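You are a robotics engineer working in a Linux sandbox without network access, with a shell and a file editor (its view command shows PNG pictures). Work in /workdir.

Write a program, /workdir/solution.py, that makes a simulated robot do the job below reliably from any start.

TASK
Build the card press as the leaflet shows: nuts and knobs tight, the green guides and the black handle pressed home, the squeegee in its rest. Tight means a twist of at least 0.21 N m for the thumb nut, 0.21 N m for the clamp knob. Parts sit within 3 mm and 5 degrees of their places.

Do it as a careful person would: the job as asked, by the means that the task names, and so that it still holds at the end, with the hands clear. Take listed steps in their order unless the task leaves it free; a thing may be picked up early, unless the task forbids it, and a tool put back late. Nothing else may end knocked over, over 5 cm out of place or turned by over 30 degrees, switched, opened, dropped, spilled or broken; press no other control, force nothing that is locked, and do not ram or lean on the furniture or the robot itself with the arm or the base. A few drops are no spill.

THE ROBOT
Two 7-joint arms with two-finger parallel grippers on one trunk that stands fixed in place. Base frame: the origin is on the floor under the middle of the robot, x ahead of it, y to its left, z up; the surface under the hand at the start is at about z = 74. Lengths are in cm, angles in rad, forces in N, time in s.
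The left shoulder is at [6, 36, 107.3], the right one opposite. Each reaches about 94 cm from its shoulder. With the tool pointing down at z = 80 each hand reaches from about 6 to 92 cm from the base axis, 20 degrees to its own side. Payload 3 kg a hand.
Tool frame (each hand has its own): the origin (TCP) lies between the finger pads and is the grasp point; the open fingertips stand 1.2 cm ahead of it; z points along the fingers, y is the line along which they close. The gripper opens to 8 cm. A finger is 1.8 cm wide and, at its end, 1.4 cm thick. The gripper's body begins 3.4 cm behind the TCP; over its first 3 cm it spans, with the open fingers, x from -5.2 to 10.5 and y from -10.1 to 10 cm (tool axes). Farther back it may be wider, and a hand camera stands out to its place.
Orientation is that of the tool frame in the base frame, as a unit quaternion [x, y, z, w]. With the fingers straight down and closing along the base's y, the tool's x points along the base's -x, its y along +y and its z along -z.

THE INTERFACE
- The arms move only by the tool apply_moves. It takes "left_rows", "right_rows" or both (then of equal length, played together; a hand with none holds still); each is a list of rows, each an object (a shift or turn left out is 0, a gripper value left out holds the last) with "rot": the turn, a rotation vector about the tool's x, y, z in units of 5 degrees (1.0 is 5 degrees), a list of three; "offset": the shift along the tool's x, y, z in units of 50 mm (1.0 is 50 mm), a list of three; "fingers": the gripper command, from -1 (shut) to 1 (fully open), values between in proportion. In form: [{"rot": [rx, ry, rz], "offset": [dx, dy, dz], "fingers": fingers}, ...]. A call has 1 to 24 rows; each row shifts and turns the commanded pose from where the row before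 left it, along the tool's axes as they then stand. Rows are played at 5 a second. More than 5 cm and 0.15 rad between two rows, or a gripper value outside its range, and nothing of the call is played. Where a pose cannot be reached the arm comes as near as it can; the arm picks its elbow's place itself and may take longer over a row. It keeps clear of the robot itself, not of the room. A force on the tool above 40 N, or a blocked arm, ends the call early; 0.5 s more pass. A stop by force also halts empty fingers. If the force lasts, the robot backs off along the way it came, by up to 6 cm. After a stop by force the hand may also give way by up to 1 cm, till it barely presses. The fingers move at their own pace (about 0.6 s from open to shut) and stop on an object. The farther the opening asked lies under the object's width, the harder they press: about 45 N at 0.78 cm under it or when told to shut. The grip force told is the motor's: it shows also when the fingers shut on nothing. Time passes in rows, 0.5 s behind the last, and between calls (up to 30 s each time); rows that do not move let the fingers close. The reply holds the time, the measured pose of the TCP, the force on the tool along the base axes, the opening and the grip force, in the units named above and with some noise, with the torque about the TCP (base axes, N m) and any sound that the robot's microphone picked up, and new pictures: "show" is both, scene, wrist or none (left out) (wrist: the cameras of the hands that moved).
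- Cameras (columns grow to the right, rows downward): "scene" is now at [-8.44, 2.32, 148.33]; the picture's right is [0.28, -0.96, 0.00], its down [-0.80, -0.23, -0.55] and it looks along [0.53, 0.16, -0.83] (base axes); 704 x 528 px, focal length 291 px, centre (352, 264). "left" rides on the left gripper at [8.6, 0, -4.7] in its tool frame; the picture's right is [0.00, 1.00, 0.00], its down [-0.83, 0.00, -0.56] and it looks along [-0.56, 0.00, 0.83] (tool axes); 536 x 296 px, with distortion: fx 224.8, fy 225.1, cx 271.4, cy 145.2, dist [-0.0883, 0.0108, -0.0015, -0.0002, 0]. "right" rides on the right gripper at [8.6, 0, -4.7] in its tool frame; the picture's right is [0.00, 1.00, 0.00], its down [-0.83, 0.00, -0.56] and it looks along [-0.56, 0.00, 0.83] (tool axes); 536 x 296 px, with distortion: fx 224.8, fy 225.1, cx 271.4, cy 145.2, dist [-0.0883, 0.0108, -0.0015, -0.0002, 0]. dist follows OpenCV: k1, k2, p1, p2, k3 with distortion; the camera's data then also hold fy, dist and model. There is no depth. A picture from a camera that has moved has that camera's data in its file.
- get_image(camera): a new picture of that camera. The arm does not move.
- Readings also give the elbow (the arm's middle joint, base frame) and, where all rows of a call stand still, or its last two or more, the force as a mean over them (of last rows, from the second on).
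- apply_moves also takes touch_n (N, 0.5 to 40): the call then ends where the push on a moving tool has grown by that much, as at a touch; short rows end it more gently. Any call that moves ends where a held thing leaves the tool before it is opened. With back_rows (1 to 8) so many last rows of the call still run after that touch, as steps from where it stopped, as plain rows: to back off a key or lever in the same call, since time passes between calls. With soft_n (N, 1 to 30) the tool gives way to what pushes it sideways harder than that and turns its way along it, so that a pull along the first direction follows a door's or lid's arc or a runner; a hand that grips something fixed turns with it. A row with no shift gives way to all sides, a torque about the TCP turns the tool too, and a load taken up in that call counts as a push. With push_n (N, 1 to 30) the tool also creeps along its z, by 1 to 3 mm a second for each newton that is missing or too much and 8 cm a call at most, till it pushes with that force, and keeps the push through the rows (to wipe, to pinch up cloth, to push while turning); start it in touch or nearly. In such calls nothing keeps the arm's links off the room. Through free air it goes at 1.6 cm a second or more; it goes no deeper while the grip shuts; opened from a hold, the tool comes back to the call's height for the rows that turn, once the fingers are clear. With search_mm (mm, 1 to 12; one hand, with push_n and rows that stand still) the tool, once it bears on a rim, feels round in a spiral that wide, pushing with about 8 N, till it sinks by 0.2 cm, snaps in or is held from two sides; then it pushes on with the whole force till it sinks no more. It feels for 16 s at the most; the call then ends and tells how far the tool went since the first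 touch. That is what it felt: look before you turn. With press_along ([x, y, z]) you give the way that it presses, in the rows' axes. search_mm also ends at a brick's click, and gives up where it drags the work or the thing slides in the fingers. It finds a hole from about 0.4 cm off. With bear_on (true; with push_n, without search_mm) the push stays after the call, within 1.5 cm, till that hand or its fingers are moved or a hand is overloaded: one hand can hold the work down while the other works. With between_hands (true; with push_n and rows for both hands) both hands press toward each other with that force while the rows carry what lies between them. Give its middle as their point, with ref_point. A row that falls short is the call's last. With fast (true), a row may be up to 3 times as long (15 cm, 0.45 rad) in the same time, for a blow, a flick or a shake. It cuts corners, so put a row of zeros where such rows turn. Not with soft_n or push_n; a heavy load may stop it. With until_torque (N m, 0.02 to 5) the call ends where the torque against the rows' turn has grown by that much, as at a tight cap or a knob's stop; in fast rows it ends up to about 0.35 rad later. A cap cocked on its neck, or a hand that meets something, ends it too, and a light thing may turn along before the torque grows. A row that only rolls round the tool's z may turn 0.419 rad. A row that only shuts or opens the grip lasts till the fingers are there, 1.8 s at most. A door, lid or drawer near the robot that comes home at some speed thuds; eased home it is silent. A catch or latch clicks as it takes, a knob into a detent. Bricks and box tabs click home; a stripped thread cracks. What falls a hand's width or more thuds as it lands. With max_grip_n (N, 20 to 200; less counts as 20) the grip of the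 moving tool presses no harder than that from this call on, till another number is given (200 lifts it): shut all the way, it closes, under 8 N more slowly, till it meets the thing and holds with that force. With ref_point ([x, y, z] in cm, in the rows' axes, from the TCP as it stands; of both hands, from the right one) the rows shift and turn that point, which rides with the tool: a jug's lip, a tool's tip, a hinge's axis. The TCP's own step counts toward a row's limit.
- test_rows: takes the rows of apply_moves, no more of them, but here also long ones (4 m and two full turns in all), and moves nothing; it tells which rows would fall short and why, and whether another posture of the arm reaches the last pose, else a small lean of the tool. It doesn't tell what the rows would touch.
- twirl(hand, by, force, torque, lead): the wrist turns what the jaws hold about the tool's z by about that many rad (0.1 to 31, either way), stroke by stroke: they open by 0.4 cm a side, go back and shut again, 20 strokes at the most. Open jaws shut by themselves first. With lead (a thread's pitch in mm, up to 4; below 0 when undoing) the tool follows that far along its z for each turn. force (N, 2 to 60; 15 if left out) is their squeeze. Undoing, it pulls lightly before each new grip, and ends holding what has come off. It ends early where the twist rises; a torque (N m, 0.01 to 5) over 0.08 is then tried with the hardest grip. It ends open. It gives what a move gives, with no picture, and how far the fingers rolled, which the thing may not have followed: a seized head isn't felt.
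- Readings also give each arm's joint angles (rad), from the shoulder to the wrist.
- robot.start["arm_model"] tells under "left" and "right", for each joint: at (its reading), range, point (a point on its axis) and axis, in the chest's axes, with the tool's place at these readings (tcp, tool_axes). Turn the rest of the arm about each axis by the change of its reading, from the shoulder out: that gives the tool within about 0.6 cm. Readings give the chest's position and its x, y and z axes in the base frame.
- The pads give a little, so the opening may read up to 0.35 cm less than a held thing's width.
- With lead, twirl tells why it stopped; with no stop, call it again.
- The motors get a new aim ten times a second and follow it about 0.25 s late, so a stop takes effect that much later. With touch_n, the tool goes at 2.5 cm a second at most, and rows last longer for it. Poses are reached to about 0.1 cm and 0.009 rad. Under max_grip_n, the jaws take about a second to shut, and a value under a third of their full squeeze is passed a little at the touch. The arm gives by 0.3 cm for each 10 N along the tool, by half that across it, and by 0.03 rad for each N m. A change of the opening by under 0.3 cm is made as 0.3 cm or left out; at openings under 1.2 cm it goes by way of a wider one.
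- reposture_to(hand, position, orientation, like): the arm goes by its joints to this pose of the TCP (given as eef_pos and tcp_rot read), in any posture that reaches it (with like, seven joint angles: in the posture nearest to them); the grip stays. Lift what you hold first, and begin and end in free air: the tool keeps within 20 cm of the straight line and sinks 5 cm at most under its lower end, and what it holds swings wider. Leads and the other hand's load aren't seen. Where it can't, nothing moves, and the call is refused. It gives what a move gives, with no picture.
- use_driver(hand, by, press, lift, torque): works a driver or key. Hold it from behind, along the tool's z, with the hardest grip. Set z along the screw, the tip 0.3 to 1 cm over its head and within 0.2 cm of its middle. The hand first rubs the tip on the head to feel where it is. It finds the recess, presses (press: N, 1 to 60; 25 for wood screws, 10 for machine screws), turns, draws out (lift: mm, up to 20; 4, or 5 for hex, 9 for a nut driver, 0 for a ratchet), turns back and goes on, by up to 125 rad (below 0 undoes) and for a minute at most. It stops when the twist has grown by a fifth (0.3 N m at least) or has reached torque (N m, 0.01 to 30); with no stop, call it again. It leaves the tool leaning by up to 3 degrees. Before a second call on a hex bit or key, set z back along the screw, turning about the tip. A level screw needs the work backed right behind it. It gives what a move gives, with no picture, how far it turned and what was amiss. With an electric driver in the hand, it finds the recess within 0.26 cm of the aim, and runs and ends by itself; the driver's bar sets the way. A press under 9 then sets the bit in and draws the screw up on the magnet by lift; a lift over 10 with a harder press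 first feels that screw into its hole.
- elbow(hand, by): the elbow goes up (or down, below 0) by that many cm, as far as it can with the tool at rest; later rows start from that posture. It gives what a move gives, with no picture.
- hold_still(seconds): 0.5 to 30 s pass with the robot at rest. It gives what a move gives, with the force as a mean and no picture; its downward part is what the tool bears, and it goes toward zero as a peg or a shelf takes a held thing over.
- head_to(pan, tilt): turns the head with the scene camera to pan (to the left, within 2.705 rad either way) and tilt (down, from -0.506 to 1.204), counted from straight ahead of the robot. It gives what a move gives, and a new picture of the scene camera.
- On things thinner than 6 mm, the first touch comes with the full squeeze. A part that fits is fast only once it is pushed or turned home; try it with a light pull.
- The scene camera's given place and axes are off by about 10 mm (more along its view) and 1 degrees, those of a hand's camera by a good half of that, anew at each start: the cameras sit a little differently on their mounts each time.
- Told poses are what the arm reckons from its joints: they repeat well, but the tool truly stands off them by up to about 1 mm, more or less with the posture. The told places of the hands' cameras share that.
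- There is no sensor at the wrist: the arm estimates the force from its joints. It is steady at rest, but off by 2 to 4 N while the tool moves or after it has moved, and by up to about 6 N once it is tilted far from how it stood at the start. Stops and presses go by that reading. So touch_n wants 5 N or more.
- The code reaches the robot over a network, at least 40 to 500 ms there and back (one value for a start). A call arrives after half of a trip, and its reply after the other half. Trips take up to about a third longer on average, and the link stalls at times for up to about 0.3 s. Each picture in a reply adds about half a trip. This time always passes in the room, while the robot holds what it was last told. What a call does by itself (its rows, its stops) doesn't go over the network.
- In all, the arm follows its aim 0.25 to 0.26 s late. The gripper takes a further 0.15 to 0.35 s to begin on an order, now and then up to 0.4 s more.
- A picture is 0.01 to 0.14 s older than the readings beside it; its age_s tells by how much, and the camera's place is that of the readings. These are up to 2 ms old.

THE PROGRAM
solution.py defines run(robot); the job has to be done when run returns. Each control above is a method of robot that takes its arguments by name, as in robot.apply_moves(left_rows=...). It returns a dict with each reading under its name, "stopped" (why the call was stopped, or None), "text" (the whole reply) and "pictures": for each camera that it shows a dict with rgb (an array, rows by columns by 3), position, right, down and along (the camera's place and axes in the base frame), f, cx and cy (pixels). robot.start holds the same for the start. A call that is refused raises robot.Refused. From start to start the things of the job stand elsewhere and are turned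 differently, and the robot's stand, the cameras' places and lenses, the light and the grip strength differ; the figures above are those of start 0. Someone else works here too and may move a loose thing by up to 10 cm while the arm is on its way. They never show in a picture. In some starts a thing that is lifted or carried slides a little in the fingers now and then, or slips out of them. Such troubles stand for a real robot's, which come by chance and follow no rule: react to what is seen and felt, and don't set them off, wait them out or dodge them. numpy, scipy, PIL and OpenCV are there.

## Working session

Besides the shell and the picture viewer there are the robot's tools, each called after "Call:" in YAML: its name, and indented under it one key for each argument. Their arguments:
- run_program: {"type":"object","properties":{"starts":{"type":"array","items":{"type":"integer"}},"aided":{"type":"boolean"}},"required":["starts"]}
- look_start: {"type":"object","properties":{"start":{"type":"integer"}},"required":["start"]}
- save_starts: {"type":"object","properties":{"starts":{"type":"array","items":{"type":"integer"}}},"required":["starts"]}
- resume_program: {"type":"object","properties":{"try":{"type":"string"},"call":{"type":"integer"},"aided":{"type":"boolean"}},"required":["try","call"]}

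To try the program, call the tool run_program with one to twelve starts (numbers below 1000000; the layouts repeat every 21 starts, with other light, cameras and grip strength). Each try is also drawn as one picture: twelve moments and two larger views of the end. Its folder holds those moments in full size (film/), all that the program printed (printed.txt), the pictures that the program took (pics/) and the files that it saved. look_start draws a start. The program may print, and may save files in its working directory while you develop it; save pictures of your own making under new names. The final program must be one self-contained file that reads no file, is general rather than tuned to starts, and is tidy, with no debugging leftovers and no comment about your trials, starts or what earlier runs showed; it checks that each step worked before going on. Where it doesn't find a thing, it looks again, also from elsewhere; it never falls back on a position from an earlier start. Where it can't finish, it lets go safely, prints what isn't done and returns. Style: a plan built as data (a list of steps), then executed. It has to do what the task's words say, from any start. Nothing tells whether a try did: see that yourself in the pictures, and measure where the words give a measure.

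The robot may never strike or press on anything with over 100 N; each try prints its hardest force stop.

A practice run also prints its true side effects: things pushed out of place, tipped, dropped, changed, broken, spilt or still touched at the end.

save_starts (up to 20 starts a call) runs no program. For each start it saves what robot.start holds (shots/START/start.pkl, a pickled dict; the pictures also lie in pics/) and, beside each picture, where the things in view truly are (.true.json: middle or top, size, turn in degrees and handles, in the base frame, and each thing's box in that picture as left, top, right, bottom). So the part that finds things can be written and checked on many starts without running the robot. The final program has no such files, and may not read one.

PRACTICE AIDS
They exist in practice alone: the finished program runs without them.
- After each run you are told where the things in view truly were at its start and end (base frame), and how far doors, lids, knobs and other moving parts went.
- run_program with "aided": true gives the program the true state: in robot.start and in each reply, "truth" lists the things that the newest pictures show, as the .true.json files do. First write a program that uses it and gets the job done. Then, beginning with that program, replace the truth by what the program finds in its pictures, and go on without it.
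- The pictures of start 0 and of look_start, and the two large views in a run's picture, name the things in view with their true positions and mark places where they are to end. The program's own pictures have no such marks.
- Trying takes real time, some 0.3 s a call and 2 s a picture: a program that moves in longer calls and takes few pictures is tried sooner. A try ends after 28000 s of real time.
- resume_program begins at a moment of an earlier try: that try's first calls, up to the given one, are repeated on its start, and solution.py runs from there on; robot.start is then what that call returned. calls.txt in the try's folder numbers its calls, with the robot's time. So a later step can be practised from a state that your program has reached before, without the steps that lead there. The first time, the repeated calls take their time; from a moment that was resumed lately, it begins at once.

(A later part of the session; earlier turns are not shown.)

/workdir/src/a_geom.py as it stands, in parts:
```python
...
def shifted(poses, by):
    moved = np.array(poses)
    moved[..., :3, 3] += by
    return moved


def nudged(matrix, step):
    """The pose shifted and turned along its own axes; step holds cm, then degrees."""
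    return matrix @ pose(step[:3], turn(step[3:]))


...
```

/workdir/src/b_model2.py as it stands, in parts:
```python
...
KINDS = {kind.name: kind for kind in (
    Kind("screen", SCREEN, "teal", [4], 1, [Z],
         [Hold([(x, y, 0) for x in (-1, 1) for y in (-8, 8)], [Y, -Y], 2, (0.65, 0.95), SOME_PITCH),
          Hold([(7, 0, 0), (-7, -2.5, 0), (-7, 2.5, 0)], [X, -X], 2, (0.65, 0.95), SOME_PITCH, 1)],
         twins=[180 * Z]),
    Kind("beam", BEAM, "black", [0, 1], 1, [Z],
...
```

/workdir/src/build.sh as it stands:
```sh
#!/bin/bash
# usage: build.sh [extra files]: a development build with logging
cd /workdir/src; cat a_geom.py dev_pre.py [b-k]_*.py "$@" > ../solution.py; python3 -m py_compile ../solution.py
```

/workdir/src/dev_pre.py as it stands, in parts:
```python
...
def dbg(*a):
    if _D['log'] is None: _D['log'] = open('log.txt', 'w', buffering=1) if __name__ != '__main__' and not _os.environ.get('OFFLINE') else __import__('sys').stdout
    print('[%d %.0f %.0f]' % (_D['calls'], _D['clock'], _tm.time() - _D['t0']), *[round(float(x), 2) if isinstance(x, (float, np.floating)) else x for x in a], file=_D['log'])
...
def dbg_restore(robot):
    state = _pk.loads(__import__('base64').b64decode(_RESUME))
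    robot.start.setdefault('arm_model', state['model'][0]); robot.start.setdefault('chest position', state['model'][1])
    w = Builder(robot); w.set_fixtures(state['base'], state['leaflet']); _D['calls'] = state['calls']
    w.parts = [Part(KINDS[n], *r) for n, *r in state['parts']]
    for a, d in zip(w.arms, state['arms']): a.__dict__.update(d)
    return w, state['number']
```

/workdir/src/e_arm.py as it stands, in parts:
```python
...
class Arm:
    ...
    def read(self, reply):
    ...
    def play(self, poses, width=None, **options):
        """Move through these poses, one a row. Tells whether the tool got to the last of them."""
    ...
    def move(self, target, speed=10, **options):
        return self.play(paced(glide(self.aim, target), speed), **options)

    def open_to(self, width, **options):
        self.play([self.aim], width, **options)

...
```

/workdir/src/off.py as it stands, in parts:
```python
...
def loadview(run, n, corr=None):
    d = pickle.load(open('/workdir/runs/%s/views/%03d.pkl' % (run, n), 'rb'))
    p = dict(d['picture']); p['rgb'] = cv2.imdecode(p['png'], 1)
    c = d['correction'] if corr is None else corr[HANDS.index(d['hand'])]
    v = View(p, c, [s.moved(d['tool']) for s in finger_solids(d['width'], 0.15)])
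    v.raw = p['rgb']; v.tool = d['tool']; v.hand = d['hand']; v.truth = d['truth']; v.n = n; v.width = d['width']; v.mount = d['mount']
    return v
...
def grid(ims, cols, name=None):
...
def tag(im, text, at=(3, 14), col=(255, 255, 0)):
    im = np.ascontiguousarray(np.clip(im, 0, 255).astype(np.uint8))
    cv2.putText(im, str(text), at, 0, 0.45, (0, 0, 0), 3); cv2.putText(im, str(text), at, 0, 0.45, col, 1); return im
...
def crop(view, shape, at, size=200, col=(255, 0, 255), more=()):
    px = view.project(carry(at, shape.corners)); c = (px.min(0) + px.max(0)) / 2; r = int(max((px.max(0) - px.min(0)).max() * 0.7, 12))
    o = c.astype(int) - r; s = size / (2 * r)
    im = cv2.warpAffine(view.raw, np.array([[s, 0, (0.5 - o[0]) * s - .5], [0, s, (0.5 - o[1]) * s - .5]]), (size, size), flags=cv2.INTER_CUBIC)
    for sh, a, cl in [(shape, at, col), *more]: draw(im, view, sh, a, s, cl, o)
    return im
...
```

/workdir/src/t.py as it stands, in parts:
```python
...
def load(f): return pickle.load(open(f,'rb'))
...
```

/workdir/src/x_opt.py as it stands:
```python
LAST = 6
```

```bash
cd /workdir/runs && sed -n '/STEP 0/,/STEP 1/p' 011_start1/log.txt | cut -c1-230; sed -n '/STEP 5/,/STEP 6/p' 011_start1/log.txt | tail -22 | cut -c1-520
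```

```text
[65 115 112] === STEP 0 block
[65 115 113] plan block [ 51.52 -13.04  75.96] tilt 0.3/63 yaw -0.4 -> left cost 1.1 direct 0.0 grasp [0.   0.   0.85] off 0 w 2.4 tooltilt 0 yaw -0
[65 115 113] plan block [51.52 -7.04 75.97] tilt 0.2/58 yaw -0.3 -> left cost 1.1 direct 0.0 grasp [0.   0.   0.85] off 0 w 2.4 tooltilt 0 yaw 180
[65 115 113] plan block [51.52 -7.04 75.97] tilt 0.2/58 yaw -0.3 -> left cost 1.1 direct 0.0 grasp [0.   0.   0.85] off 0 w 2.4 tooltilt 0 yaw 180
[66 139 125]     r 11   [ 39.97 -58.04 104.1 ] e [-0.01 -0.04  0.03] [-0.1 -0.1  0.2] F [ 2.  2. -3.] T [-0.25  0.29 -0.13] w 8.0 0
[67 144 128]     l 24 {'width': 8}  [54.68 -0.96 85.66] e [ 0.04 -0.01 -0.  ] [ 0.2  0.2 -0.3] F [ 0.  0. -1.] T [-0.06  0.11  0.11] w 8.0 0
[68 146 129]     l 7 {'width': 8}  [51.69 -7.14 83.45] e [-0.01 -0.    0.  ] [ 0.3  0.  -0. ] F [-2.  1.  0.] T [-0.21 -0.17 -0.08] w 8.0 0
[69 148 131]     l elbow {'by': 20}  [51.72 -7.14 83.44] e [ 0.02 -0.   -0.01] [0.2 0.1 0.2] F [-1. -1. -1.] T [ 0.02 -0.35 -0.18] w 8.0 0 left hand out of reach, approached as far as the arm can: row 1
[70 150 131]     l 1  v33 [51.67 -7.16 83.42] e [-0.05 -0.02 -0.02] [ 0.1 -0.1 -0.2] F [-2. -1. -1.] T [-0.03 -0.29 -0.27] w 8.0 0
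[71 153 134]     l 15 {'width': 8}  [51.54 -6.85 83.43] e [-0.04  0.   -0.02] [-0.4  0.1 -0.4] F [-1. -2. -1.] T [ 0.35 -0.2   0.12] w 8.0 0
[72 154 135]     l 1  v34 [51.56 -6.85 83.45] e [-0.02  0.    0.  ] [-0.3  0.  -0.5] F [-1. -2. -1.] T [ 0.36 -0.18  0.12] w 8.0 0
[72 154 135] measure block 0.6 [0.61 0.59] [51.51 -6.98 76.03] tilt 0.5/171 yaw -0.3 moved [-0.01  0.06  0.06] mid [51.51 -6.98 76.03]
[72 154 135] plan block [51.51 -6.98 76.03] tilt 0.5/171 yaw -0.3 -> left cost 1.1 direct 0.0 grasp [0.   0.   0.85] off 0 w 2.4 tooltilt 1 yaw 180
[73 158 137]     l 9 {'width': 3.8}  [51.52 -6.93 80.11] e [0.01 0.05 0.03] [-0.1  0.1 -0.3] F [ 1. -1. -1.] T [ 0.06  0.15 -0.09] w 3.8 0
[74 158 138]     l 1  v35 [51.51 -6.93 80.1 ] e [0.01 0.05 0.02] [-0.1  0.1 -0.3] F [ 1. -1. -1.] T [ 0.02  0.18 -0.09] w 3.8 0
[74 158 138] measure block 0.62 [0.59 0.59 0.7 ] [51.51 -6.99 76.01] tilt 0.4/155 yaw 179.8 moved [-0.01 -0.   -0.02] mid [51.51 -6.99 76.01]
[74 158 138] follow [-0.01 -0.   -0.02 -0.11  0.13  0.07]
[75 160 139]     l 2   [51.42 -6.98 79.37] e [-0.08 -0.01  0.01] [-0.  -0.1 -0. ] F [ 0. -0. -2.] T [ 0.04 -0.11 -0.06] w 3.8 0
[76 162 140]     l 6 {'touch_n': 8}  [51.52 -7.02 76.81] e [ 0.02 -0.04 -0.05] [-0.  -0.2 -0. ] F [-0.  0. -1.] T [-0.06  0.01 -0.06] w 3.8 0
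[77 164 142]     l 1 {'width': 0}  [51.51 -7.01 76.81] e [ 0.01 -0.03 -0.05] [-0.  -0.2 -0. ] F [-0.  0. -1.] T [-0.02  0.03 -0.07] w 2.37 26
[78 165 144]     l 3   [51.54 -6.94 79.81] e [ 0.04  0.04 -0.05] [-0.  -0.2 -0. ] F [-2. -0. -3.] T [-0.07 -0.32 -0.15] w 2.37 26
[79 166 146]     l 1  v36 [51.54 -6.97 79.8 ] e [ 0.03  0.01 -0.06] [ 0.1 -0.2 -0. ] F [-2. -0. -3.] T [-0.07 -0.3  -0.15] w 2.37 25
[79 166 146] grip block 0.68 [-0.    0.04  0.81] change [0.02 0.08 0.01] [ 0.4 -0.1 -0.4]
[79 166 146] grip block 0.79 [-0.14  0.05  0.88] change [-0.12  0.08  0.09] [ 0.7 -0.7 -0.2]
[80 172 155]     l 24   [58.87  2.35 84.05] e [-0.01 -0.07  0.03] [-0.1 -0.2 -0.2] F [-2. -1. -1.] T [-0.16 -0.12  0.09] w 2.37 26
[81 173 157]     l elbow {'by': 20}  [58.91  2.39 84.04] e [ 0.03 -0.03  0.02] [-0.3 -0.1 -0.2] F [-1. -1. -1.] T [-0.1  -0.1  -0.21] w 2.37 26 left hand out of reach, approached as far as the arm can: row 1
[82 174 158]     l 1  v37 [58.89  2.39 84.02] e [-0.02  0.   -0.02] [0.1 0.  0. ] F [-1. -1. -1.] T [-0.08 -0.11 -0.22] w 2.37 26
[82 174 158] grip block 0.78 [-0.14  0.05  0.89] change [0.   0.   0.01] [-0.2  0.4  0.2]
[82 174 158] grip block 0.79 [-0.17  0.05  0.91] change [-0.02  0.    0.02] [-0.3  0.3  0.1]
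[83 175 160]     l 2   [58.84  2.44 83.53] e [-0.03  0.02  0.  ] [ 0.3 -0.   0.1] F [ 1. -1. -2.] T [ 0.   -0.02  0.02] w 2.37 26
[84 180 171]     l 20 {'touch_n': 9}  [58.96  2.53 78.99] e [0.09 0.11 0.16] [ 0.4 -0.1  0.1] F [ 2. -2.  1.] T [ 0.08 -0.13  0.16] w 2.37 26
[84 180 171] inserted [ 0.09  0.12  0.16  0.42 -0.12  0.07]
[85 182 173]     l 1 {'width': 3.37}  [58.83  2.52 78.87] e [-0.04  0.1   0.04] [ 0.4 -0.1  0.1] F [-0. -1.  1.] T [-0.02  0.03  0.01] w 3.38 0
[86 183 173]     l 3   [58.75  2.4  81.91] e [-0.12  0.01  0.08] [ 0.4 -0.1  0.1] F [ 0. -1. -2.] T [0.07 0.18 0.01] w 3.38 0
[87 186 175]     l 9 {'width': 8}  [58.86  2.72 85.68] e [-0.06  0.03  0.11] [ 0. -0.  0.] F [-1. -1. -2.] T [-0.02 -0.03  0.02] w 7.94 0
[88 186 176]     l 1  v38 [58.83  2.72 85.64] e [-0.09  0.03  0.07] [0.2 0.1 0.1] F [-1. -1. -2.] T [-0.11  0.    0.11] w 7.94 0
[89 190 178]     l 15 {'width': 8}  [59.02  2.44 85.61] e [-0.02  0.04  0.04] [0.3 0.1 0.6] F [-1. -2. -2.] T [ 0.11 -0.19 -0.03] w 7.94 0
[90 191 179]     l 1  v39 [59.01  2.46 85.64] e [-0.03  0.05  0.07] [0.3 0.1 0.4] F [-1. -2. -1.] T [ 0.12 -0.21 -0.02] w 7.94 0
[90 191 180] measure block 0.64 [0.62 0.66] [58.94  2.59 78.01] tilt 0.1/-82 yaw -0.2 moved [-0.16  0.   -0.09] mid [58.94  2.59 78.01]
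[90 191 180] RESULT block [-0.07  0.12  0.07  0.09  0.01 -0.16]
[90 191 180] === STEP 1 block
[193 400 357] grip nut 0.75 [-0.06  0.11  0.57] change [-0.01  0.01  0.  ] [ 0.1  0.1 -0.1]
[194 402 358]     r 2   [61.26  2.54 83.16] e [ 0.04 -0.01 -0.08] [-0.2  0.1  0.1] F [-0.  2. -2.] T [-0.3  -0.09 -0.06] w 2.67 26
[195 403 361]     r 8 {'touch_n': 9}  [61.3   2.52 82.88] e [ 0.08 -0.03  1.51] [-0.2  0.2  0.1] F [ 0.  2. -1.] T [-0.29 -0.11 -0.02] w 2.62 26 stopped in row 5 (right hand): the force on the tool changed by as much as was asked; the commanded pose now lies on the row's line, as far along as the tool got
[195 403 361] inserted [-0.08  0.03  1.51  0.19 -0.17  0.08]
[196 406 367]     r 5 {'push_n': 10, 'search_mm': 3} v73 [61.17  2.36 82.07] e [-0.13 -0.16 -0.81] [ 0.2 -0.  -0. ] F [ 1.  1. -1.] T [-0.26 -0.08 -0.11] w 2.55 26 the right tool went since the first touch: [-0.01, -0.16, -0.75] stopped in row 5 (right hand): it sank and bears again, or is held from two sides; the commanded pose is now the measured one
[196 406 367] searched [ 0.04  0.19  0.7   0.03 -0.14  0.06]
[197 471 478]     r twirl {'by': 31, 'torque': 0.3, 'lead': 2}  [61.16  2.38 81.7 ] e [-0.01  0.02 -0.37] [  0.3  -0.7 119.1] F [ 1. -0. -0.] T [ 0.03  0.08 -0.03] w 3.96 0 fingers rolled: 19.897 strokes: 7
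[197 471 478] twirled [ -0.16   0.15   0.33  -0.19   0.64 119.14]
[198 533 585]     r twirl {'by': 31, 'torque': 0.3, 'lead': 2}  [61.13  2.34 81.32] e [-0.03 -0.04 -0.38] [-0.4 -0.6 -0.3] F [ 0.  1. -2.] T [-0.18  0.03 -0.06] w 4.07 0 fingers rolled: 15.708 strokes: 6
[198 533 585] twirled [ -0.14   0.19  -0.05   0.65   0.56 118.81]
[199 558 627]     r twirl {'by': 31, 'torque': 0.3, 'lead': 2}  [61.11  2.33 81.25] e [-0.02 -0.01 -0.07] [-0.9  0.2 87.9] F [-2.  0. -2.] T [ 0.01 -0.22  0.04] w 4.0 0 fingers rolled: 2.182 strokes: 3 stopped: the twist at the wrist rose to the torque asked for
[199 558 627] twirled [  -0.06    0.04   -0.12   -0.49    0.13 -153.24]
[200 559 628]     r 1  v74 [61.14  2.36 81.25] e [0.03 0.03 0.  ] [ 0.1 -0.1  0.1] F [-2.  0. -2.] T [ 0.01 -0.22  0.04] w 4.0 0
[201 560 629]     r 1 {'width': 5.0}  [61.11  2.33 81.25] e [0. 0. 0.] [ 0.  0. -0.] F [-2.  0. -2.] T [ 0.01 -0.22  0.04] w 5.01 0
[202 562 630]     r 3   [61.14  2.36 84.22] e [ 0.03  0.04 -0.03] [-0.  -0.1 -0. ] F [-1.  2. -2.] T [-0.21 -0.08 -0.17] w 5.01 0
[203 564 631]     r 9 {'width': 8}  [62.58  1.07 86.4 ] e [-0.05  0.01 -0.  ] [ 0.2 -0.1  0. ] F [-0.  1. -2.] T [-0.27 -0.04 -0.12] w 8.0 0
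[204 566 632]     r 1  v75 [62.59  1.06 86.38] e [-0.04  0.   -0.02] [ 0.2 -0.1  0.2] F [-0.  1. -2.] T [-0.27 -0.04 -0.12] w 8.0 0
[205 569 634]     r 15 {'width': 8}  [62.34  4.07 86.38] e [-0.   -0.04 -0.02] [ 0.  -0.4  0.3] F [ 1. -0. -1.] T [-0.03  0.19 -0.07] w 8.0 0
[206 570 635]     r 1  v76 [62.34  4.09 86.37] e [-0.   -0.02 -0.03] [ 0.1 -0.3  0.1] F [ 1. -0. -1.] T [-0.06  0.17 -0.06] w 8.0 0
[206 570 635] measure nut 0.47 [0.33 0.6 ] [61.09  2.4  80.79] tilt 0.4/-48 yaw 73.4 moved [-0.11 -0.06  0.11] mid [61.09  2.4  80.54]
[206 570 635] RESULT nut [-0.02 -0.07 -0.    0.3   0.28 -1.56]
[206 570 635] === STEP 6 nut
```

```bash
cd /workdir/runs && grep -h -E "RESULT|inserted|searched|SETBACK" 011_start{1,2,3,12}/log.txt | cut -c1-150
```

```text
[84 180 171] inserted [ 0.09  0.12  0.16  0.42 -0.12  0.07]
[90 191 180] RESULT block [-0.07  0.12  0.07  0.09  0.01 -0.16]
[105 222 218] inserted [ 0.05  0.08  0.14  0.12 -0.12  0.01]
[111 233 227] RESULT block [-0.09  0.07  0.07  1.22  0.05 -0.02]
[128 264 254] inserted [ 0.04 -0.05 -0.02  0.02 -0.    0.2 ]
[134 275 263] RESULT beam [-0.1   0.    0.03  0.05 -0.78  0.06]
[149 307 291] inserted [-0.05 -0.03  0.07 -0.13  0.09  0.17]
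[155 318 300] RESULT cover [-0.08  0.02  0.09 -1.    0.15 -0.13]
[172 356 326] inserted [ 0.08 -0.02 -0.02 -0.09 -0.18 -0.07]
[178 367 333] RESULT cover [-0.04 -0.02 -0.02  1.89 -0.65 -0.74]
[195 403 361] inserted [-0.08  0.03  1.51  0.19 -0.17  0.08]
[196 406 367] searched [ 0.04  0.19  0.7   0.03 -0.14  0.06]
[206 570 635] RESULT nut [-0.02 -0.07 -0.    0.3   0.28 -1.56]
[70 132 117] SETBACK the block is not where it was
[96 183 161] inserted [ 0.1  -0.05  4.33 -0.05 -0.17  0.08]
[97 188 175] searched [-0.05  0.02 -0.08  0.31  0.04 -0.  ]
[103 198 183] RESULT block [ 0.13  0.07  0.04  0.61 -0.26 -0.24]
[119 232 216] inserted [ 0.02 -0.03  0.   -0.23  0.07  0.11]
[126 243 224] RESULT block [0.05 0.01 0.02 0.88 0.12 0.39]
[143 278 253] inserted [ 0.03 -0.05  0.05  0.04 -0.14  0.14]
[149 288 260] RESULT beam [-0.07 -0.   -0.06  0.21 -0.59  0.02]
[165 316 284] inserted [-0.01  0.02  0.02  0.02 -0.32 -0.06]
[171 326 291] RESULT cover [-0.01  0.05  0.08 -1.09 -1.07  0.23]
[188 360 315] inserted [-0.06  0.12  0.02 -0.08  0.06  0.24]
[194 370 322] RESULT cover [ 0.12 -0.08  0.03  2.4  -0.05  0.11]
[211 407 351] inserted [ 0.01 -0.03  0.77 -0.19 -0.1   0.15]
[212 422 395] searched [-0.07 -0.04  0.72  0.4  -0.16 -0.28]
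[223 585 677] RESULT nut [-0.18 -0.13  0.04  1.44 -0.48  5.31]
[81 182 162] inserted [-0.08  0.04  0.18  0.08  0.01  0.18]
[87 194 172] RESULT block [-0.04 -0.06 -0.03  0.09  0.15  0.04]
[103 230 210] inserted [-0.05  0.03  0.11  0.03 -0.   -0.15]
[109 241 219] RESULT block [ 0.11 -0.06  0.02  1.62  0.14 -0.07]
[124 275 248] inserted [-0.03 -0.03  1.    0.5   0.    0.26]
[125 280 259] searched [-0.11 -0.25 -0.06 -0.9   0.   -0.04]
[131 292 268] RESULT beam [-0.13 -0.13 -0.06  0.1  -0.69 -0.19]
[149 332 302] inserted [-0.08  0.01  0.02 -0.08  0.23  0.42]
[155 344 309] RESULT cover [-0.07 -0.04  0.01 -1.62  0.01  0.47]
[171 383 335] inserted [ 0.02 -0.04  0.17  0.06 -0.03 -0.07]
[177 395 342] RESULT cover [-0.05 -0.03  0.04  0.05 -0.21  0.  ]
[197 442 372] inserted [ 0.01 -0.    0.81  0.11 -0.19  0.19]
[198 449 385] searched [ 0.02  0.01  0.8  -0.3  -0.14  0.51]
[208 618 636] RESULT nut [ 0.01  0.02  0.03  0.77 -0.22  0.43]
[80 188 163] inserted [-0.07  0.04  0.07  0.15  0.31 -0.1 ]
[86 201 172] RESULT block [ 0.03 -0.    0.    0.34  0.07 -0.43]
[103 245 214] inserted [0.03 0.02 0.14 0.07 0.11 0.09]
[109 258 223] RESULT block [ 0.1   0.02  0.09 -0.38  0.25  0.27]
[114 274 233] SETBACK the beam is not where it was
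[137 330 283] inserted [ 0.02  0.04 -0.01 -0.08 -0.15  0.03]
[143 343 293] RESULT beam [-0.12  0.09 -0.02  0.07 -0.62  0.02]
[159 380 322] inserted [ 0.01 -0.    0.04  0.06  0.02 -0.13]
[165 393 332] RESULT cover [ 0.01 -0.    0.07 -0.26 -0.81  0.21]
[180 429 360] inserted [-0.06 -0.02  0.05  0.13  0.03  0.01]
[186 442 368] RESULT cover [-0.03 -0.02  0.04  0.11 -0.01  0.37]
[201 475 397] inserted [ 0.07  0.06  0.79 -0.22 -0.02  0.05]
[202 481 417] searched [ 0.07  0.07  0.79 -0.01  0.18  0.28]
[212 648 738] SETBACK the nut is not where it was
[235 697 780] inserted [-0.01  0.03  0.05  0.05 -0.05  0.07]
[236 715 863] searched [-0.05 -0.14 -1.44  0.09 -0.29  1.14]
[244 749 927] SETBACK the nut is not where it was
[262 797 956] SETBACK the nut is not where it was
```

```bash
cd /workdir/src && cat > vf.py <<'E'
from off import *
# usage: vf.py run first_call last_call [label] [size]
run = sys.argv[1]; a, b = int(sys.argv[2]), int(sys.argv[3]); lab = sys.argv[4] if len(sys.argv) > 4 else ''; size = int(sys.argv[5]) if len(sys.argv) > 5 else 240
ims = []
for label, name, at, ns, score, call in pickle.load(open('/workdir/runs/%s/fits.pkl' % run, 'rb')):
    if a <= call <= b and lab in label + name:
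        for n in ns: ims.append(tag(crop(loadview(run, n), KINDS[name].shape, at, size), '%d %s v%d %.2f' % (call, label[:1], n, score)))
grid(ims[:48], min(len(ims), 1500 // size), 'a')
E
cat > vv.py <<'E'
from off import *
run = sys.argv[1]
grid([tag(loadview(run, int(n)).raw, n) for n in sys.argv[2:]], 3 if len(sys.argv) > 6 or len(sys.argv) == 5 else 2, 'a')
E
cd ../runs; grep -E "measure|found|twirl " 011_start12/log.txt | sed -n '18,100p' | grep -E "beam|nut|twirl" | cut -c1-220; cd ../src; python3 vf.py 011_start12 190 262 ''
```

```text
[114 274 233] measure beam 0.61 [0.67 0.3 ] [37.52 42.   75.86] tilt 0.4/-169 yaw 0.0 moved [-0.   -0.04  0.06] mid [36.42 42.   77.06]
[122 291 249] found beam 0.61 [37.52 42.04 75.79] tilt 0.2/-93 yaw 0.0
[126 306 259] measure beam 0.59 [0.65 0.37] [37.51 42.01 75.84] tilt 0.2/178 yaw 0.0 moved [-0.01 -0.02  0.05] mid [36.4  42.01 77.04]
[128 310 262] measure beam 0.52 [0.57 0.32 0.5 ] [37.56 41.97 75.8 ] tilt 0.5/-179 yaw -0.0 moved [ 0.05 -0.05 -0.04] mid [36.45 41.97 76.99]
[143 343 293] measure beam 0.65 [0.23 0.79] [52.54 13.18 77.85] tilt 0.6/-174 yaw 0.1 moved [-0.13  0.04 -0.01] mid [51.43 13.18 79.04]
[190 453 375] measure nut 0.75 [0.72 0.69] [54.23 -3.63 75.94] tilt 0.5/55 yaw -17.7 moved [-0.01 -0.01  0.11] mid [54.22 -3.63 75.69]
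[192 457 378] measure nut 0.74 [0.74 0.68 0.73] [54.23 -3.63 75.94] tilt 0.4/-16 yaw -18.1 moved [ 0.  0. -0.] mid [54.23 -3.63 75.69]
[203 544 547]     l twirl {'by': 31, 'torque': 0.3, 'lead': 2}  [56.02  2.53 81.44] e [ 0.01 -0.01 -0.58] [  0.8  -0.1 -90.5] F [-1. -0. -1.] T [ 0.09 -0.2  -0.05] w 3.96 0 fingers rolled: 17.279 strokes: 7
[204 609 670]     l twirl {'by': 31, 'torque': 0.3, 'lead': 2}  [56.03  2.47 80.94] e [ 0.01 -0.06 -0.5 ] [-0.6  0.  -0.3] F [-1.  1. -2.] T [-0.05 -0.18 -0.08] w 4.07 0 fingers rolled: 15.708 strokes: 6
[205 634 713]     l twirl {'by': 31, 'torque': 0.3, 'lead': 2}  [56.08  2.48 80.98] e [0.05 0.01 0.04] [   0.7    1.3 -179.8] F [-1.  1.  0.] T [-0.11 -0.23  0.11] w 7.96 0 stopped: the force on the tool changed by as mu
[212 648 738] measure nut nothing
[220 663 749] found nut 0.3 [55.71 -0.18 80.03] tilt 169.7/66 yaw 26.8
[224 674 758] measure nut 0.69 [0.61 0.75] [39.71 -3.54 75.89] tilt 0.7/49 yaw -12.4 moved [-0.    0.02  0.06] mid [39.7  -3.55 75.64]
[226 679 761] measure nut 0.62 [0.59 0.71 0.55] [39.72 -3.53 75.89] tilt 0.6/-75 yaw -105.4 moved [0.02 0.01 0.  ] mid [39.72 -3.53 75.64]
[237 735 917]     l twirl {'by': 31, 'torque': 0.3, 'lead': 2}  [55.65  2.67 80.12] e [-0.26 -0.14  0.01] [ 0.6  0.5 14.2] F [-1.  1. -1.] T [-0.05 -0.23  0.02] w 0.0 19 fingers rolled: 0.716 strokes: 1 stopped: the grip
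[244 749 927] measure nut 0.69 [0.74 0.  ] [56.12  2.64 77.97] tilt 179.8/5 yaw -16.0 moved [ 0.41  0.04 -1.29] mid [56.12  2.64 78.22]
[252 764 937] found nut 0.66 [56.08  2.57 78.22] tilt 13.8/107 yaw -60.7
[258 782 948] measure nut 0.31 [0.6  0.53] [55.74 -0.45 80.84] tilt 1.0/57 yaw -153.9 moved [ 0.04 -0.27  0.81] mid [55.74 -0.45 80.59]
[262 797 956] measure nut 0.24 [0.63 0.49 0.27] [55.74 -0.44 80.85] tilt 0.6/24 yaw -153.2 moved [-0.    0.01  0.01] mid [55.74 -0.44 80.6 ]
```

View /workdir/v/a.png

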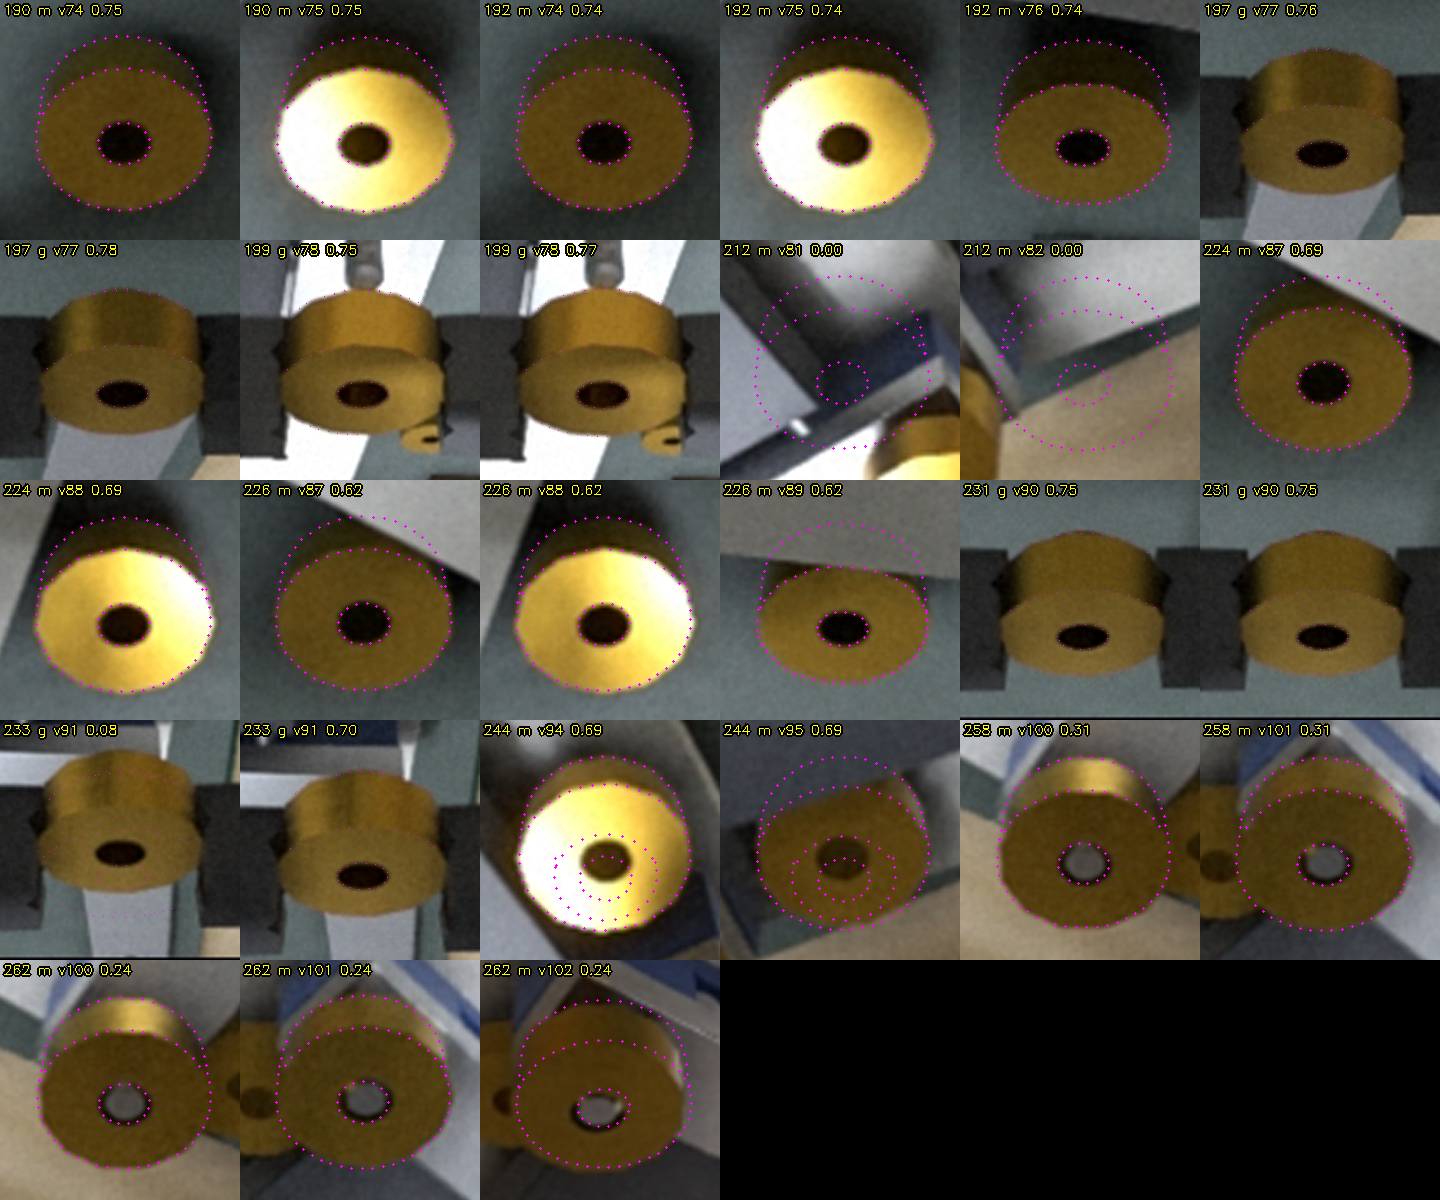

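```bash
cd /workdir/runs; grep -E "^\[(19[5-9]|20[0-9]) " 011_start12/log.txt | cut -c1-420; grep -h "twirl " 011_start{2,3}/log.txt | cut -c1-330; cd ../src; python3 vv.py 011_start12 78 79 80 81
```

```text
[195 463 381]     l 1 {'width': 0}  [54.28 -3.67 76.46] e [ 0.05 -0.04 -0.03] [-0.1 -0.  -0.1] F [-3.  1.  1.] T [-0.07 -0.29  0.06] w 2.53 31
[196 465 383]     l 3   [54.18 -3.66 79.5 ] e [-0.05 -0.03  0.01] [-0.1 -0.  -0.1] F [-1.  1. -2.] T [ 0.09 -0.1  -0.2 ] w 2.53 31
[197 466 384]     l 1  v77 [54.21 -3.64 79.5 ] e [-0.02 -0.01  0.01] [-0.1 -0.  -0.1] F [-1.  1. -2.] T [ 0.12 -0.11 -0.22] w 2.53 31
[197 466 384] grip nut 0.76 [0.1  0.04 0.53] change [0.05 0.08 0.  ] [ 0.1 -0.   0. ]
[197 466 384] grip nut 0.78 [0.05 0.04 0.56] change [-0.    0.08  0.03] [ 0.4 -0.3  0.1]
[198 470 389]     l 13   [55.96  2.59 83.53] e [-0.01 -0.04 -0.07] [ 0.1  0.1 -0.1] F [-1.  2. -2.] T [-0.14 -0.09  0.  ] w 2.53 31
[199 471 390]     l 1  v78 [55.95  2.59 83.54] e [-0.02 -0.04 -0.06] [ 0.1  0.1 -0. ] F [-1.  2. -2.] T [-0.15 -0.08 -0.01] w 2.53 30
[199 471 390] grip nut 0.75 [0.1  0.05 0.53] change [-0.01  0.    0.  ] [ 0.1  0.2 -0. ]
[199 471 390] grip nut 0.77 [0.01 0.04 0.59] change [-0.09 -0.    0.05] [ 0.2 -0.2  0.1]
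[200 473 392]     l 2   [55.95  2.63 83.07] e [-0.02 -0.   -0.03] [-0.1  0.2  0. ] F [-1.  3. -2.] T [-0.33  0.03 -0.04] w 2.53 31
[201 475 397]     l 8 {'touch_n': 9}  [56.01  2.54 82.02] e [ 0.04 -0.09  0.79] [0.1 0.2 0. ] F [-1.  1.  0.] T [-0.01 -0.15  0.07] w 2.53 31 stopped in row 6 (left hand): the force on the tool changed by as much as was asked; the commanded pose now lies on the row's line, as far along as the tool got
[201 475 397] inserted [ 0.07  0.06  0.79 -0.22 -0.02  0.05]
[202 481 417]     l 5 {'push_n': 10, 'search_mm': 3} v79 [56.01  2.54 82.02] e [ 0. -0. -0.] [ 0.1 -0.3  0.2] F [-1.  2.  1.] T [ 0.02 -0.15  0.  ] w 2.53 31 the left tool went since the first touch: [0.0, -0.01, 0.0] stopped in row 5 (left hand): it sank and bears again, or is held from two sides; the commanded pose is now the measured one
[202 481 417] searched [ 0.07  0.07  0.79 -0.01  0.18  0.28]
[203 544 547]     l twirl {'by': 31, 'torque': 0.3, 'lead': 2}  [56.02  2.53 81.44] e [ 0.01 -0.01 -0.58] [  0.8  -0.1 -90.5] F [-1. -0. -1.] T [ 0.09 -0.2  -0.05] w 3.96 0 fingers rolled: 17.279 strokes: 7
[203 544 547] twirled [  0.19  -0.02   0.21  -0.05   0.91 -90.26]
[204 609 670]     l twirl {'by': 31, 'torque': 0.3, 'lead': 2}  [56.03  2.47 80.94] e [ 0.01 -0.06 -0.5 ] [-0.6  0.  -0.3] F [-1.  1. -2.] T [-0.05 -0.18 -0.08] w 4.07 0 fingers rolled: 15.708 strokes: 6
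[204 609 670] twirled [  0.24   0.01  -0.29   0.52   0.61 -90.58]
[205 634 713]     l twirl {'by': 31, 'torque': 0.3, 'lead': 2}  [56.08  2.48 80.98] e [0.05 0.01 0.04] [   0.7    1.3 -179.8] F [-1.  1.  0.] T [-0.11 -0.23  0.11] w 7.96 0 stopped: the force on the tool changed by as much as was asked; the commanded pose is now the measured one fingers rolled: 0.0 strokes: 0
[205 634 713] twirled [-0.    0.03 -0.25  0.2   1.18 89.58]
[206 635 719]     l 1  v80 [56.11  2.49 80.99] e [0.03 0.01 0.01] [-0.  -0.1  0.1] F [-1.  1.  0.] T [-0.1  -0.23  0.11] w 7.96 0
[207 636 727]     l 1 {'width': 8.96}  [56.08  2.48 80.98] e [0. 0. 0.] [ 0.  -0.2 -0. ] F [-1.  1.  0.] T [-0.1  -0.23  0.1 ] w 7.96 0
[208 638 732]     l 3   [56.08  2.5  83.99] e [0.   0.02 0.01] [ 0.  -0.2  0.2] F [-1.  2. -3.] T [-0.21 -0.08 -0.14] w 7.96 0
[209 641 734]     l 9 {'width': 8}  [55.14  1.63 86.03] e [ 0.05 -0.02 -0.  ] [-0.1 -0.4  0.1] F [-1.  2. -2.] T [-0.21 -0.08 -0.17] w 7.96 0
[213 487 518]     l twirl {'by': 31, 'torque': 0.3, 'lead': 2}  [55.92  2.45 81.76] e [-0.1  -0.01 -0.31] [-1.  -0.4 98.8] F [1. 1. 0.] T [0.05 0.01 0.19] w 4.06 0 fingers rolled: 20.246 strokes: 7
[214 548 625]     l twirl {'by': 31, 'torque': 0.3, 'lead': 2}  [55.89  2.36 81.56] e [-0.03 -0.09 -0.2 ] [-0.2  0.5 -0.6] F [ 0.  0. -0.] T [-0.11  0.14  0.24] w 4.06 0 fingers rolled: 15.708 strokes: 6
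[215 573 669]     l twirl {'by': 31, 'torque': 0.3, 'lead': 2}  [55.84  2.37 81.55] e [-0.05  0.01 -0.01] [  0.3   0.6 113.9] F [0. 1. 1.] T [-0.01 -0.04  0.26] w 4.0 0 fingers rolled: 2.164 strokes: 3 stopped: the twist at the wrist rose to the torque asked for
[199 515 487]     l twirl {'by': 31, 'torque': 0.3, 'lead': 2}  [61.1   2.47 81.83] e [ 0.06 -0.03 -0.26] [-0.4 -1.  69.2] F [-2. -0. -1.] T [-0.09 -0.13  0.05] w 4.24 0 fingers rolled: 20.769 strokes: 7
[200 580 586]     l twirl {'by': 31, 'torque': 0.3, 'lead': 2}  [61.08  2.45 81.69] e [-0.02 -0.02 -0.14] [-0.2 -0.3 -0.6] F [-2.  1. -1.] T [-0.29 -0.13 -0.05] w 4.25 0 fingers rolled: 15.708 strokes: 6
[201 605 628]     l twirl {'by': 31, 'torque': 0.3, 'lead': 2}  [61.05  2.48 81.67] e [-0.03  0.03 -0.02] [ -1.7   0.1 118.1] F [-3. -0. -1.] T [-0.04 -0.31  0.06] w 3.99 0 fingers rolled: 1.763 strokes: 3 stopped: the twist at the wrist rose to the torque asked for
```

View /workdir/v/a.png

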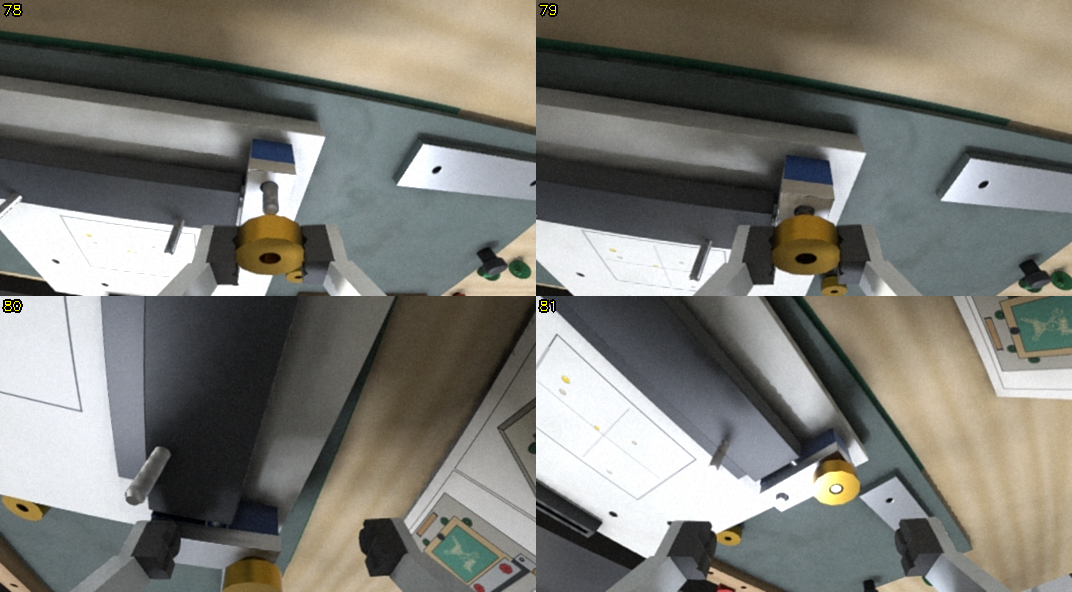

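```bash
cd /workdir/src && cat > res.py <<'E'
import sys, base64, pickle
# usage: res.py run step [LAST]: writes x_opt.py for resuming
d = open('/workdir/runs/%s/ck%s.pkl' % (sys.argv[1], sys.argv[2]), 'rb').read()
open('x_opt.py', 'w').write('LAST = %s\n_RESUME = %r\n' % (sys.argv[3] if len(sys.argv) > 3 else 17, base64.b64encode(d)))
print('call', pickle.loads(d)['calls'])
E
cat > x_e1.py <<'E'

def run(robot):
    w, _ = dbg_restore(robot); a = w.arms[1]; a.aim = a.pose
    def roll(by, per, **o):
        n = int(np.ceil(abs(by) / per)); s = a.aim
        r = a.play([nudged(s, np.r_[0, 0, 0, 0, 0, by * (k + 1) / n]) for k in range(n)], **o); dbg('j7', a.joints[6]); return r
    dbg(a.joints, a.limits[6]); a.move(shifted(a.aim, 0.1 * Z))
    roll(-140, 23)
    a.open_to(0, max_grip_n=20)
    roll(40, 23, until_torque=0.15)
    for k in range(10): roll(10, 3, until_torque=0.3)
    a.open_to(3.8); roll(-140, 23); a.open_to(0, max_grip_n=200)
    for k in range(14): roll(10, 3)
    a.open_to(3.8, show='wrist'); a.open_to(0)
    for k in range(14): roll(-10, 3)
    a.open_to(3.8, show='wrist')
E
python3 res.py 011_start1 5; ./build.sh x_e1.py x_opt.py; sed -n '197,199p' ../runs/011_start1/calls.txt
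```

```text
call 178
197 470.7 s twirl
198 532.9 s twirl
199 558.1 s twirl
```

Call:
resume_program:
  try: "011_start1"
  call: 198
  aided: true

```text
start 1: the program ran to its end; ended at 608 s after 48 calls; force stops 0; side effects: none; picture: runs/012_start1/film.png
truly, at the start (base frame, cm): bearing block middle [51.5, -7.0, 75.9], turned -90.0 degrees; bearing cover middle [61.2, -13.1, 75.3], turned 100.0 degrees; bearing block middle [51.5, -13.0, 75.9], turned -90.0 degrees; bearing cover middle [45.8, -37.1, 74.4], turned 41.0 degrees; hinge beam middle [41.5, 42.0, 77.1], turned -90.0 degrees; small screen middle [56.0, 38.6, 76.3], turned -74.0 degrees; clamp bar middle [63.0, -26.6, 75.3], turned 44.0 degrees; card squeegee middle [33.6, 48.7, 77.6], turned 83.0 degrees; thumb nut middle [61.2, -7.4, 75.6], turned 76.0 degrees; thumb nut middle [43.3, -7.1, 75.6], turned -93.0 degrees; clamp knob middle [31.1, -19.4, 75.1], turned -127.0 degrees; clamp knob middle [49.1, -34.9, 74.9], turned -159.0 degrees; screen guide middle [32.9, -8.5, 76.2], turned 16.0 degrees; screen guide middle [41.4, -17.8, 76.0], turned 73.0 degrees; screen guide middle [34.3, -27.1, 76.0], turned 154.0 degrees; screen guide middle [33.2, -31.7, 75.1], turned 172.0 degrees
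truly, at the end (base frame, cm): bearing block middle [58.9, 2.5, 77.9], turned 90.0 degrees; bearing cover middle [58.9, 2.4, 79.3], turned -90.0 degrees; bearing block middle [58.9, 23.5, 77.9], turned -90.0 degrees; bearing cover middle [58.9, 23.6, 79.3], turned 90.0 degrees; hinge beam middle [56.5, 13.0, 79.1], turned -90.0 degrees; small screen middle [56.0, 38.6, 76.3], turned -74.0 degrees; clamp bar middle [63.0, -26.6, 75.3], turned 44.0 degrees; card squeegee middle [33.6, 48.7, 77.6], turned 83.0 degrees; thumb nut middle [61.0, 2.5, 80.5], turned -19.0 degrees; thumb nut middle [43.3, -7.1, 75.6], turned -93.0 degrees; clamp knob middle [31.1, -19.2, 75.0], turned -129.0 degrees; clamp knob middle [49.1, -34.9, 74.9], turned -159.0 degrees; screen guide middle [32.9, -8.3, 76.1], turned 37.0 degrees; screen guide middle [41.4, -17.8, 76.0], turned 72.0 degrees; screen guide middle [34.3, -27.1, 76.0], turned 153.0 degrees; screen guide middle [33.2, -31.7, 75.1], turned 172.0 degrees
```

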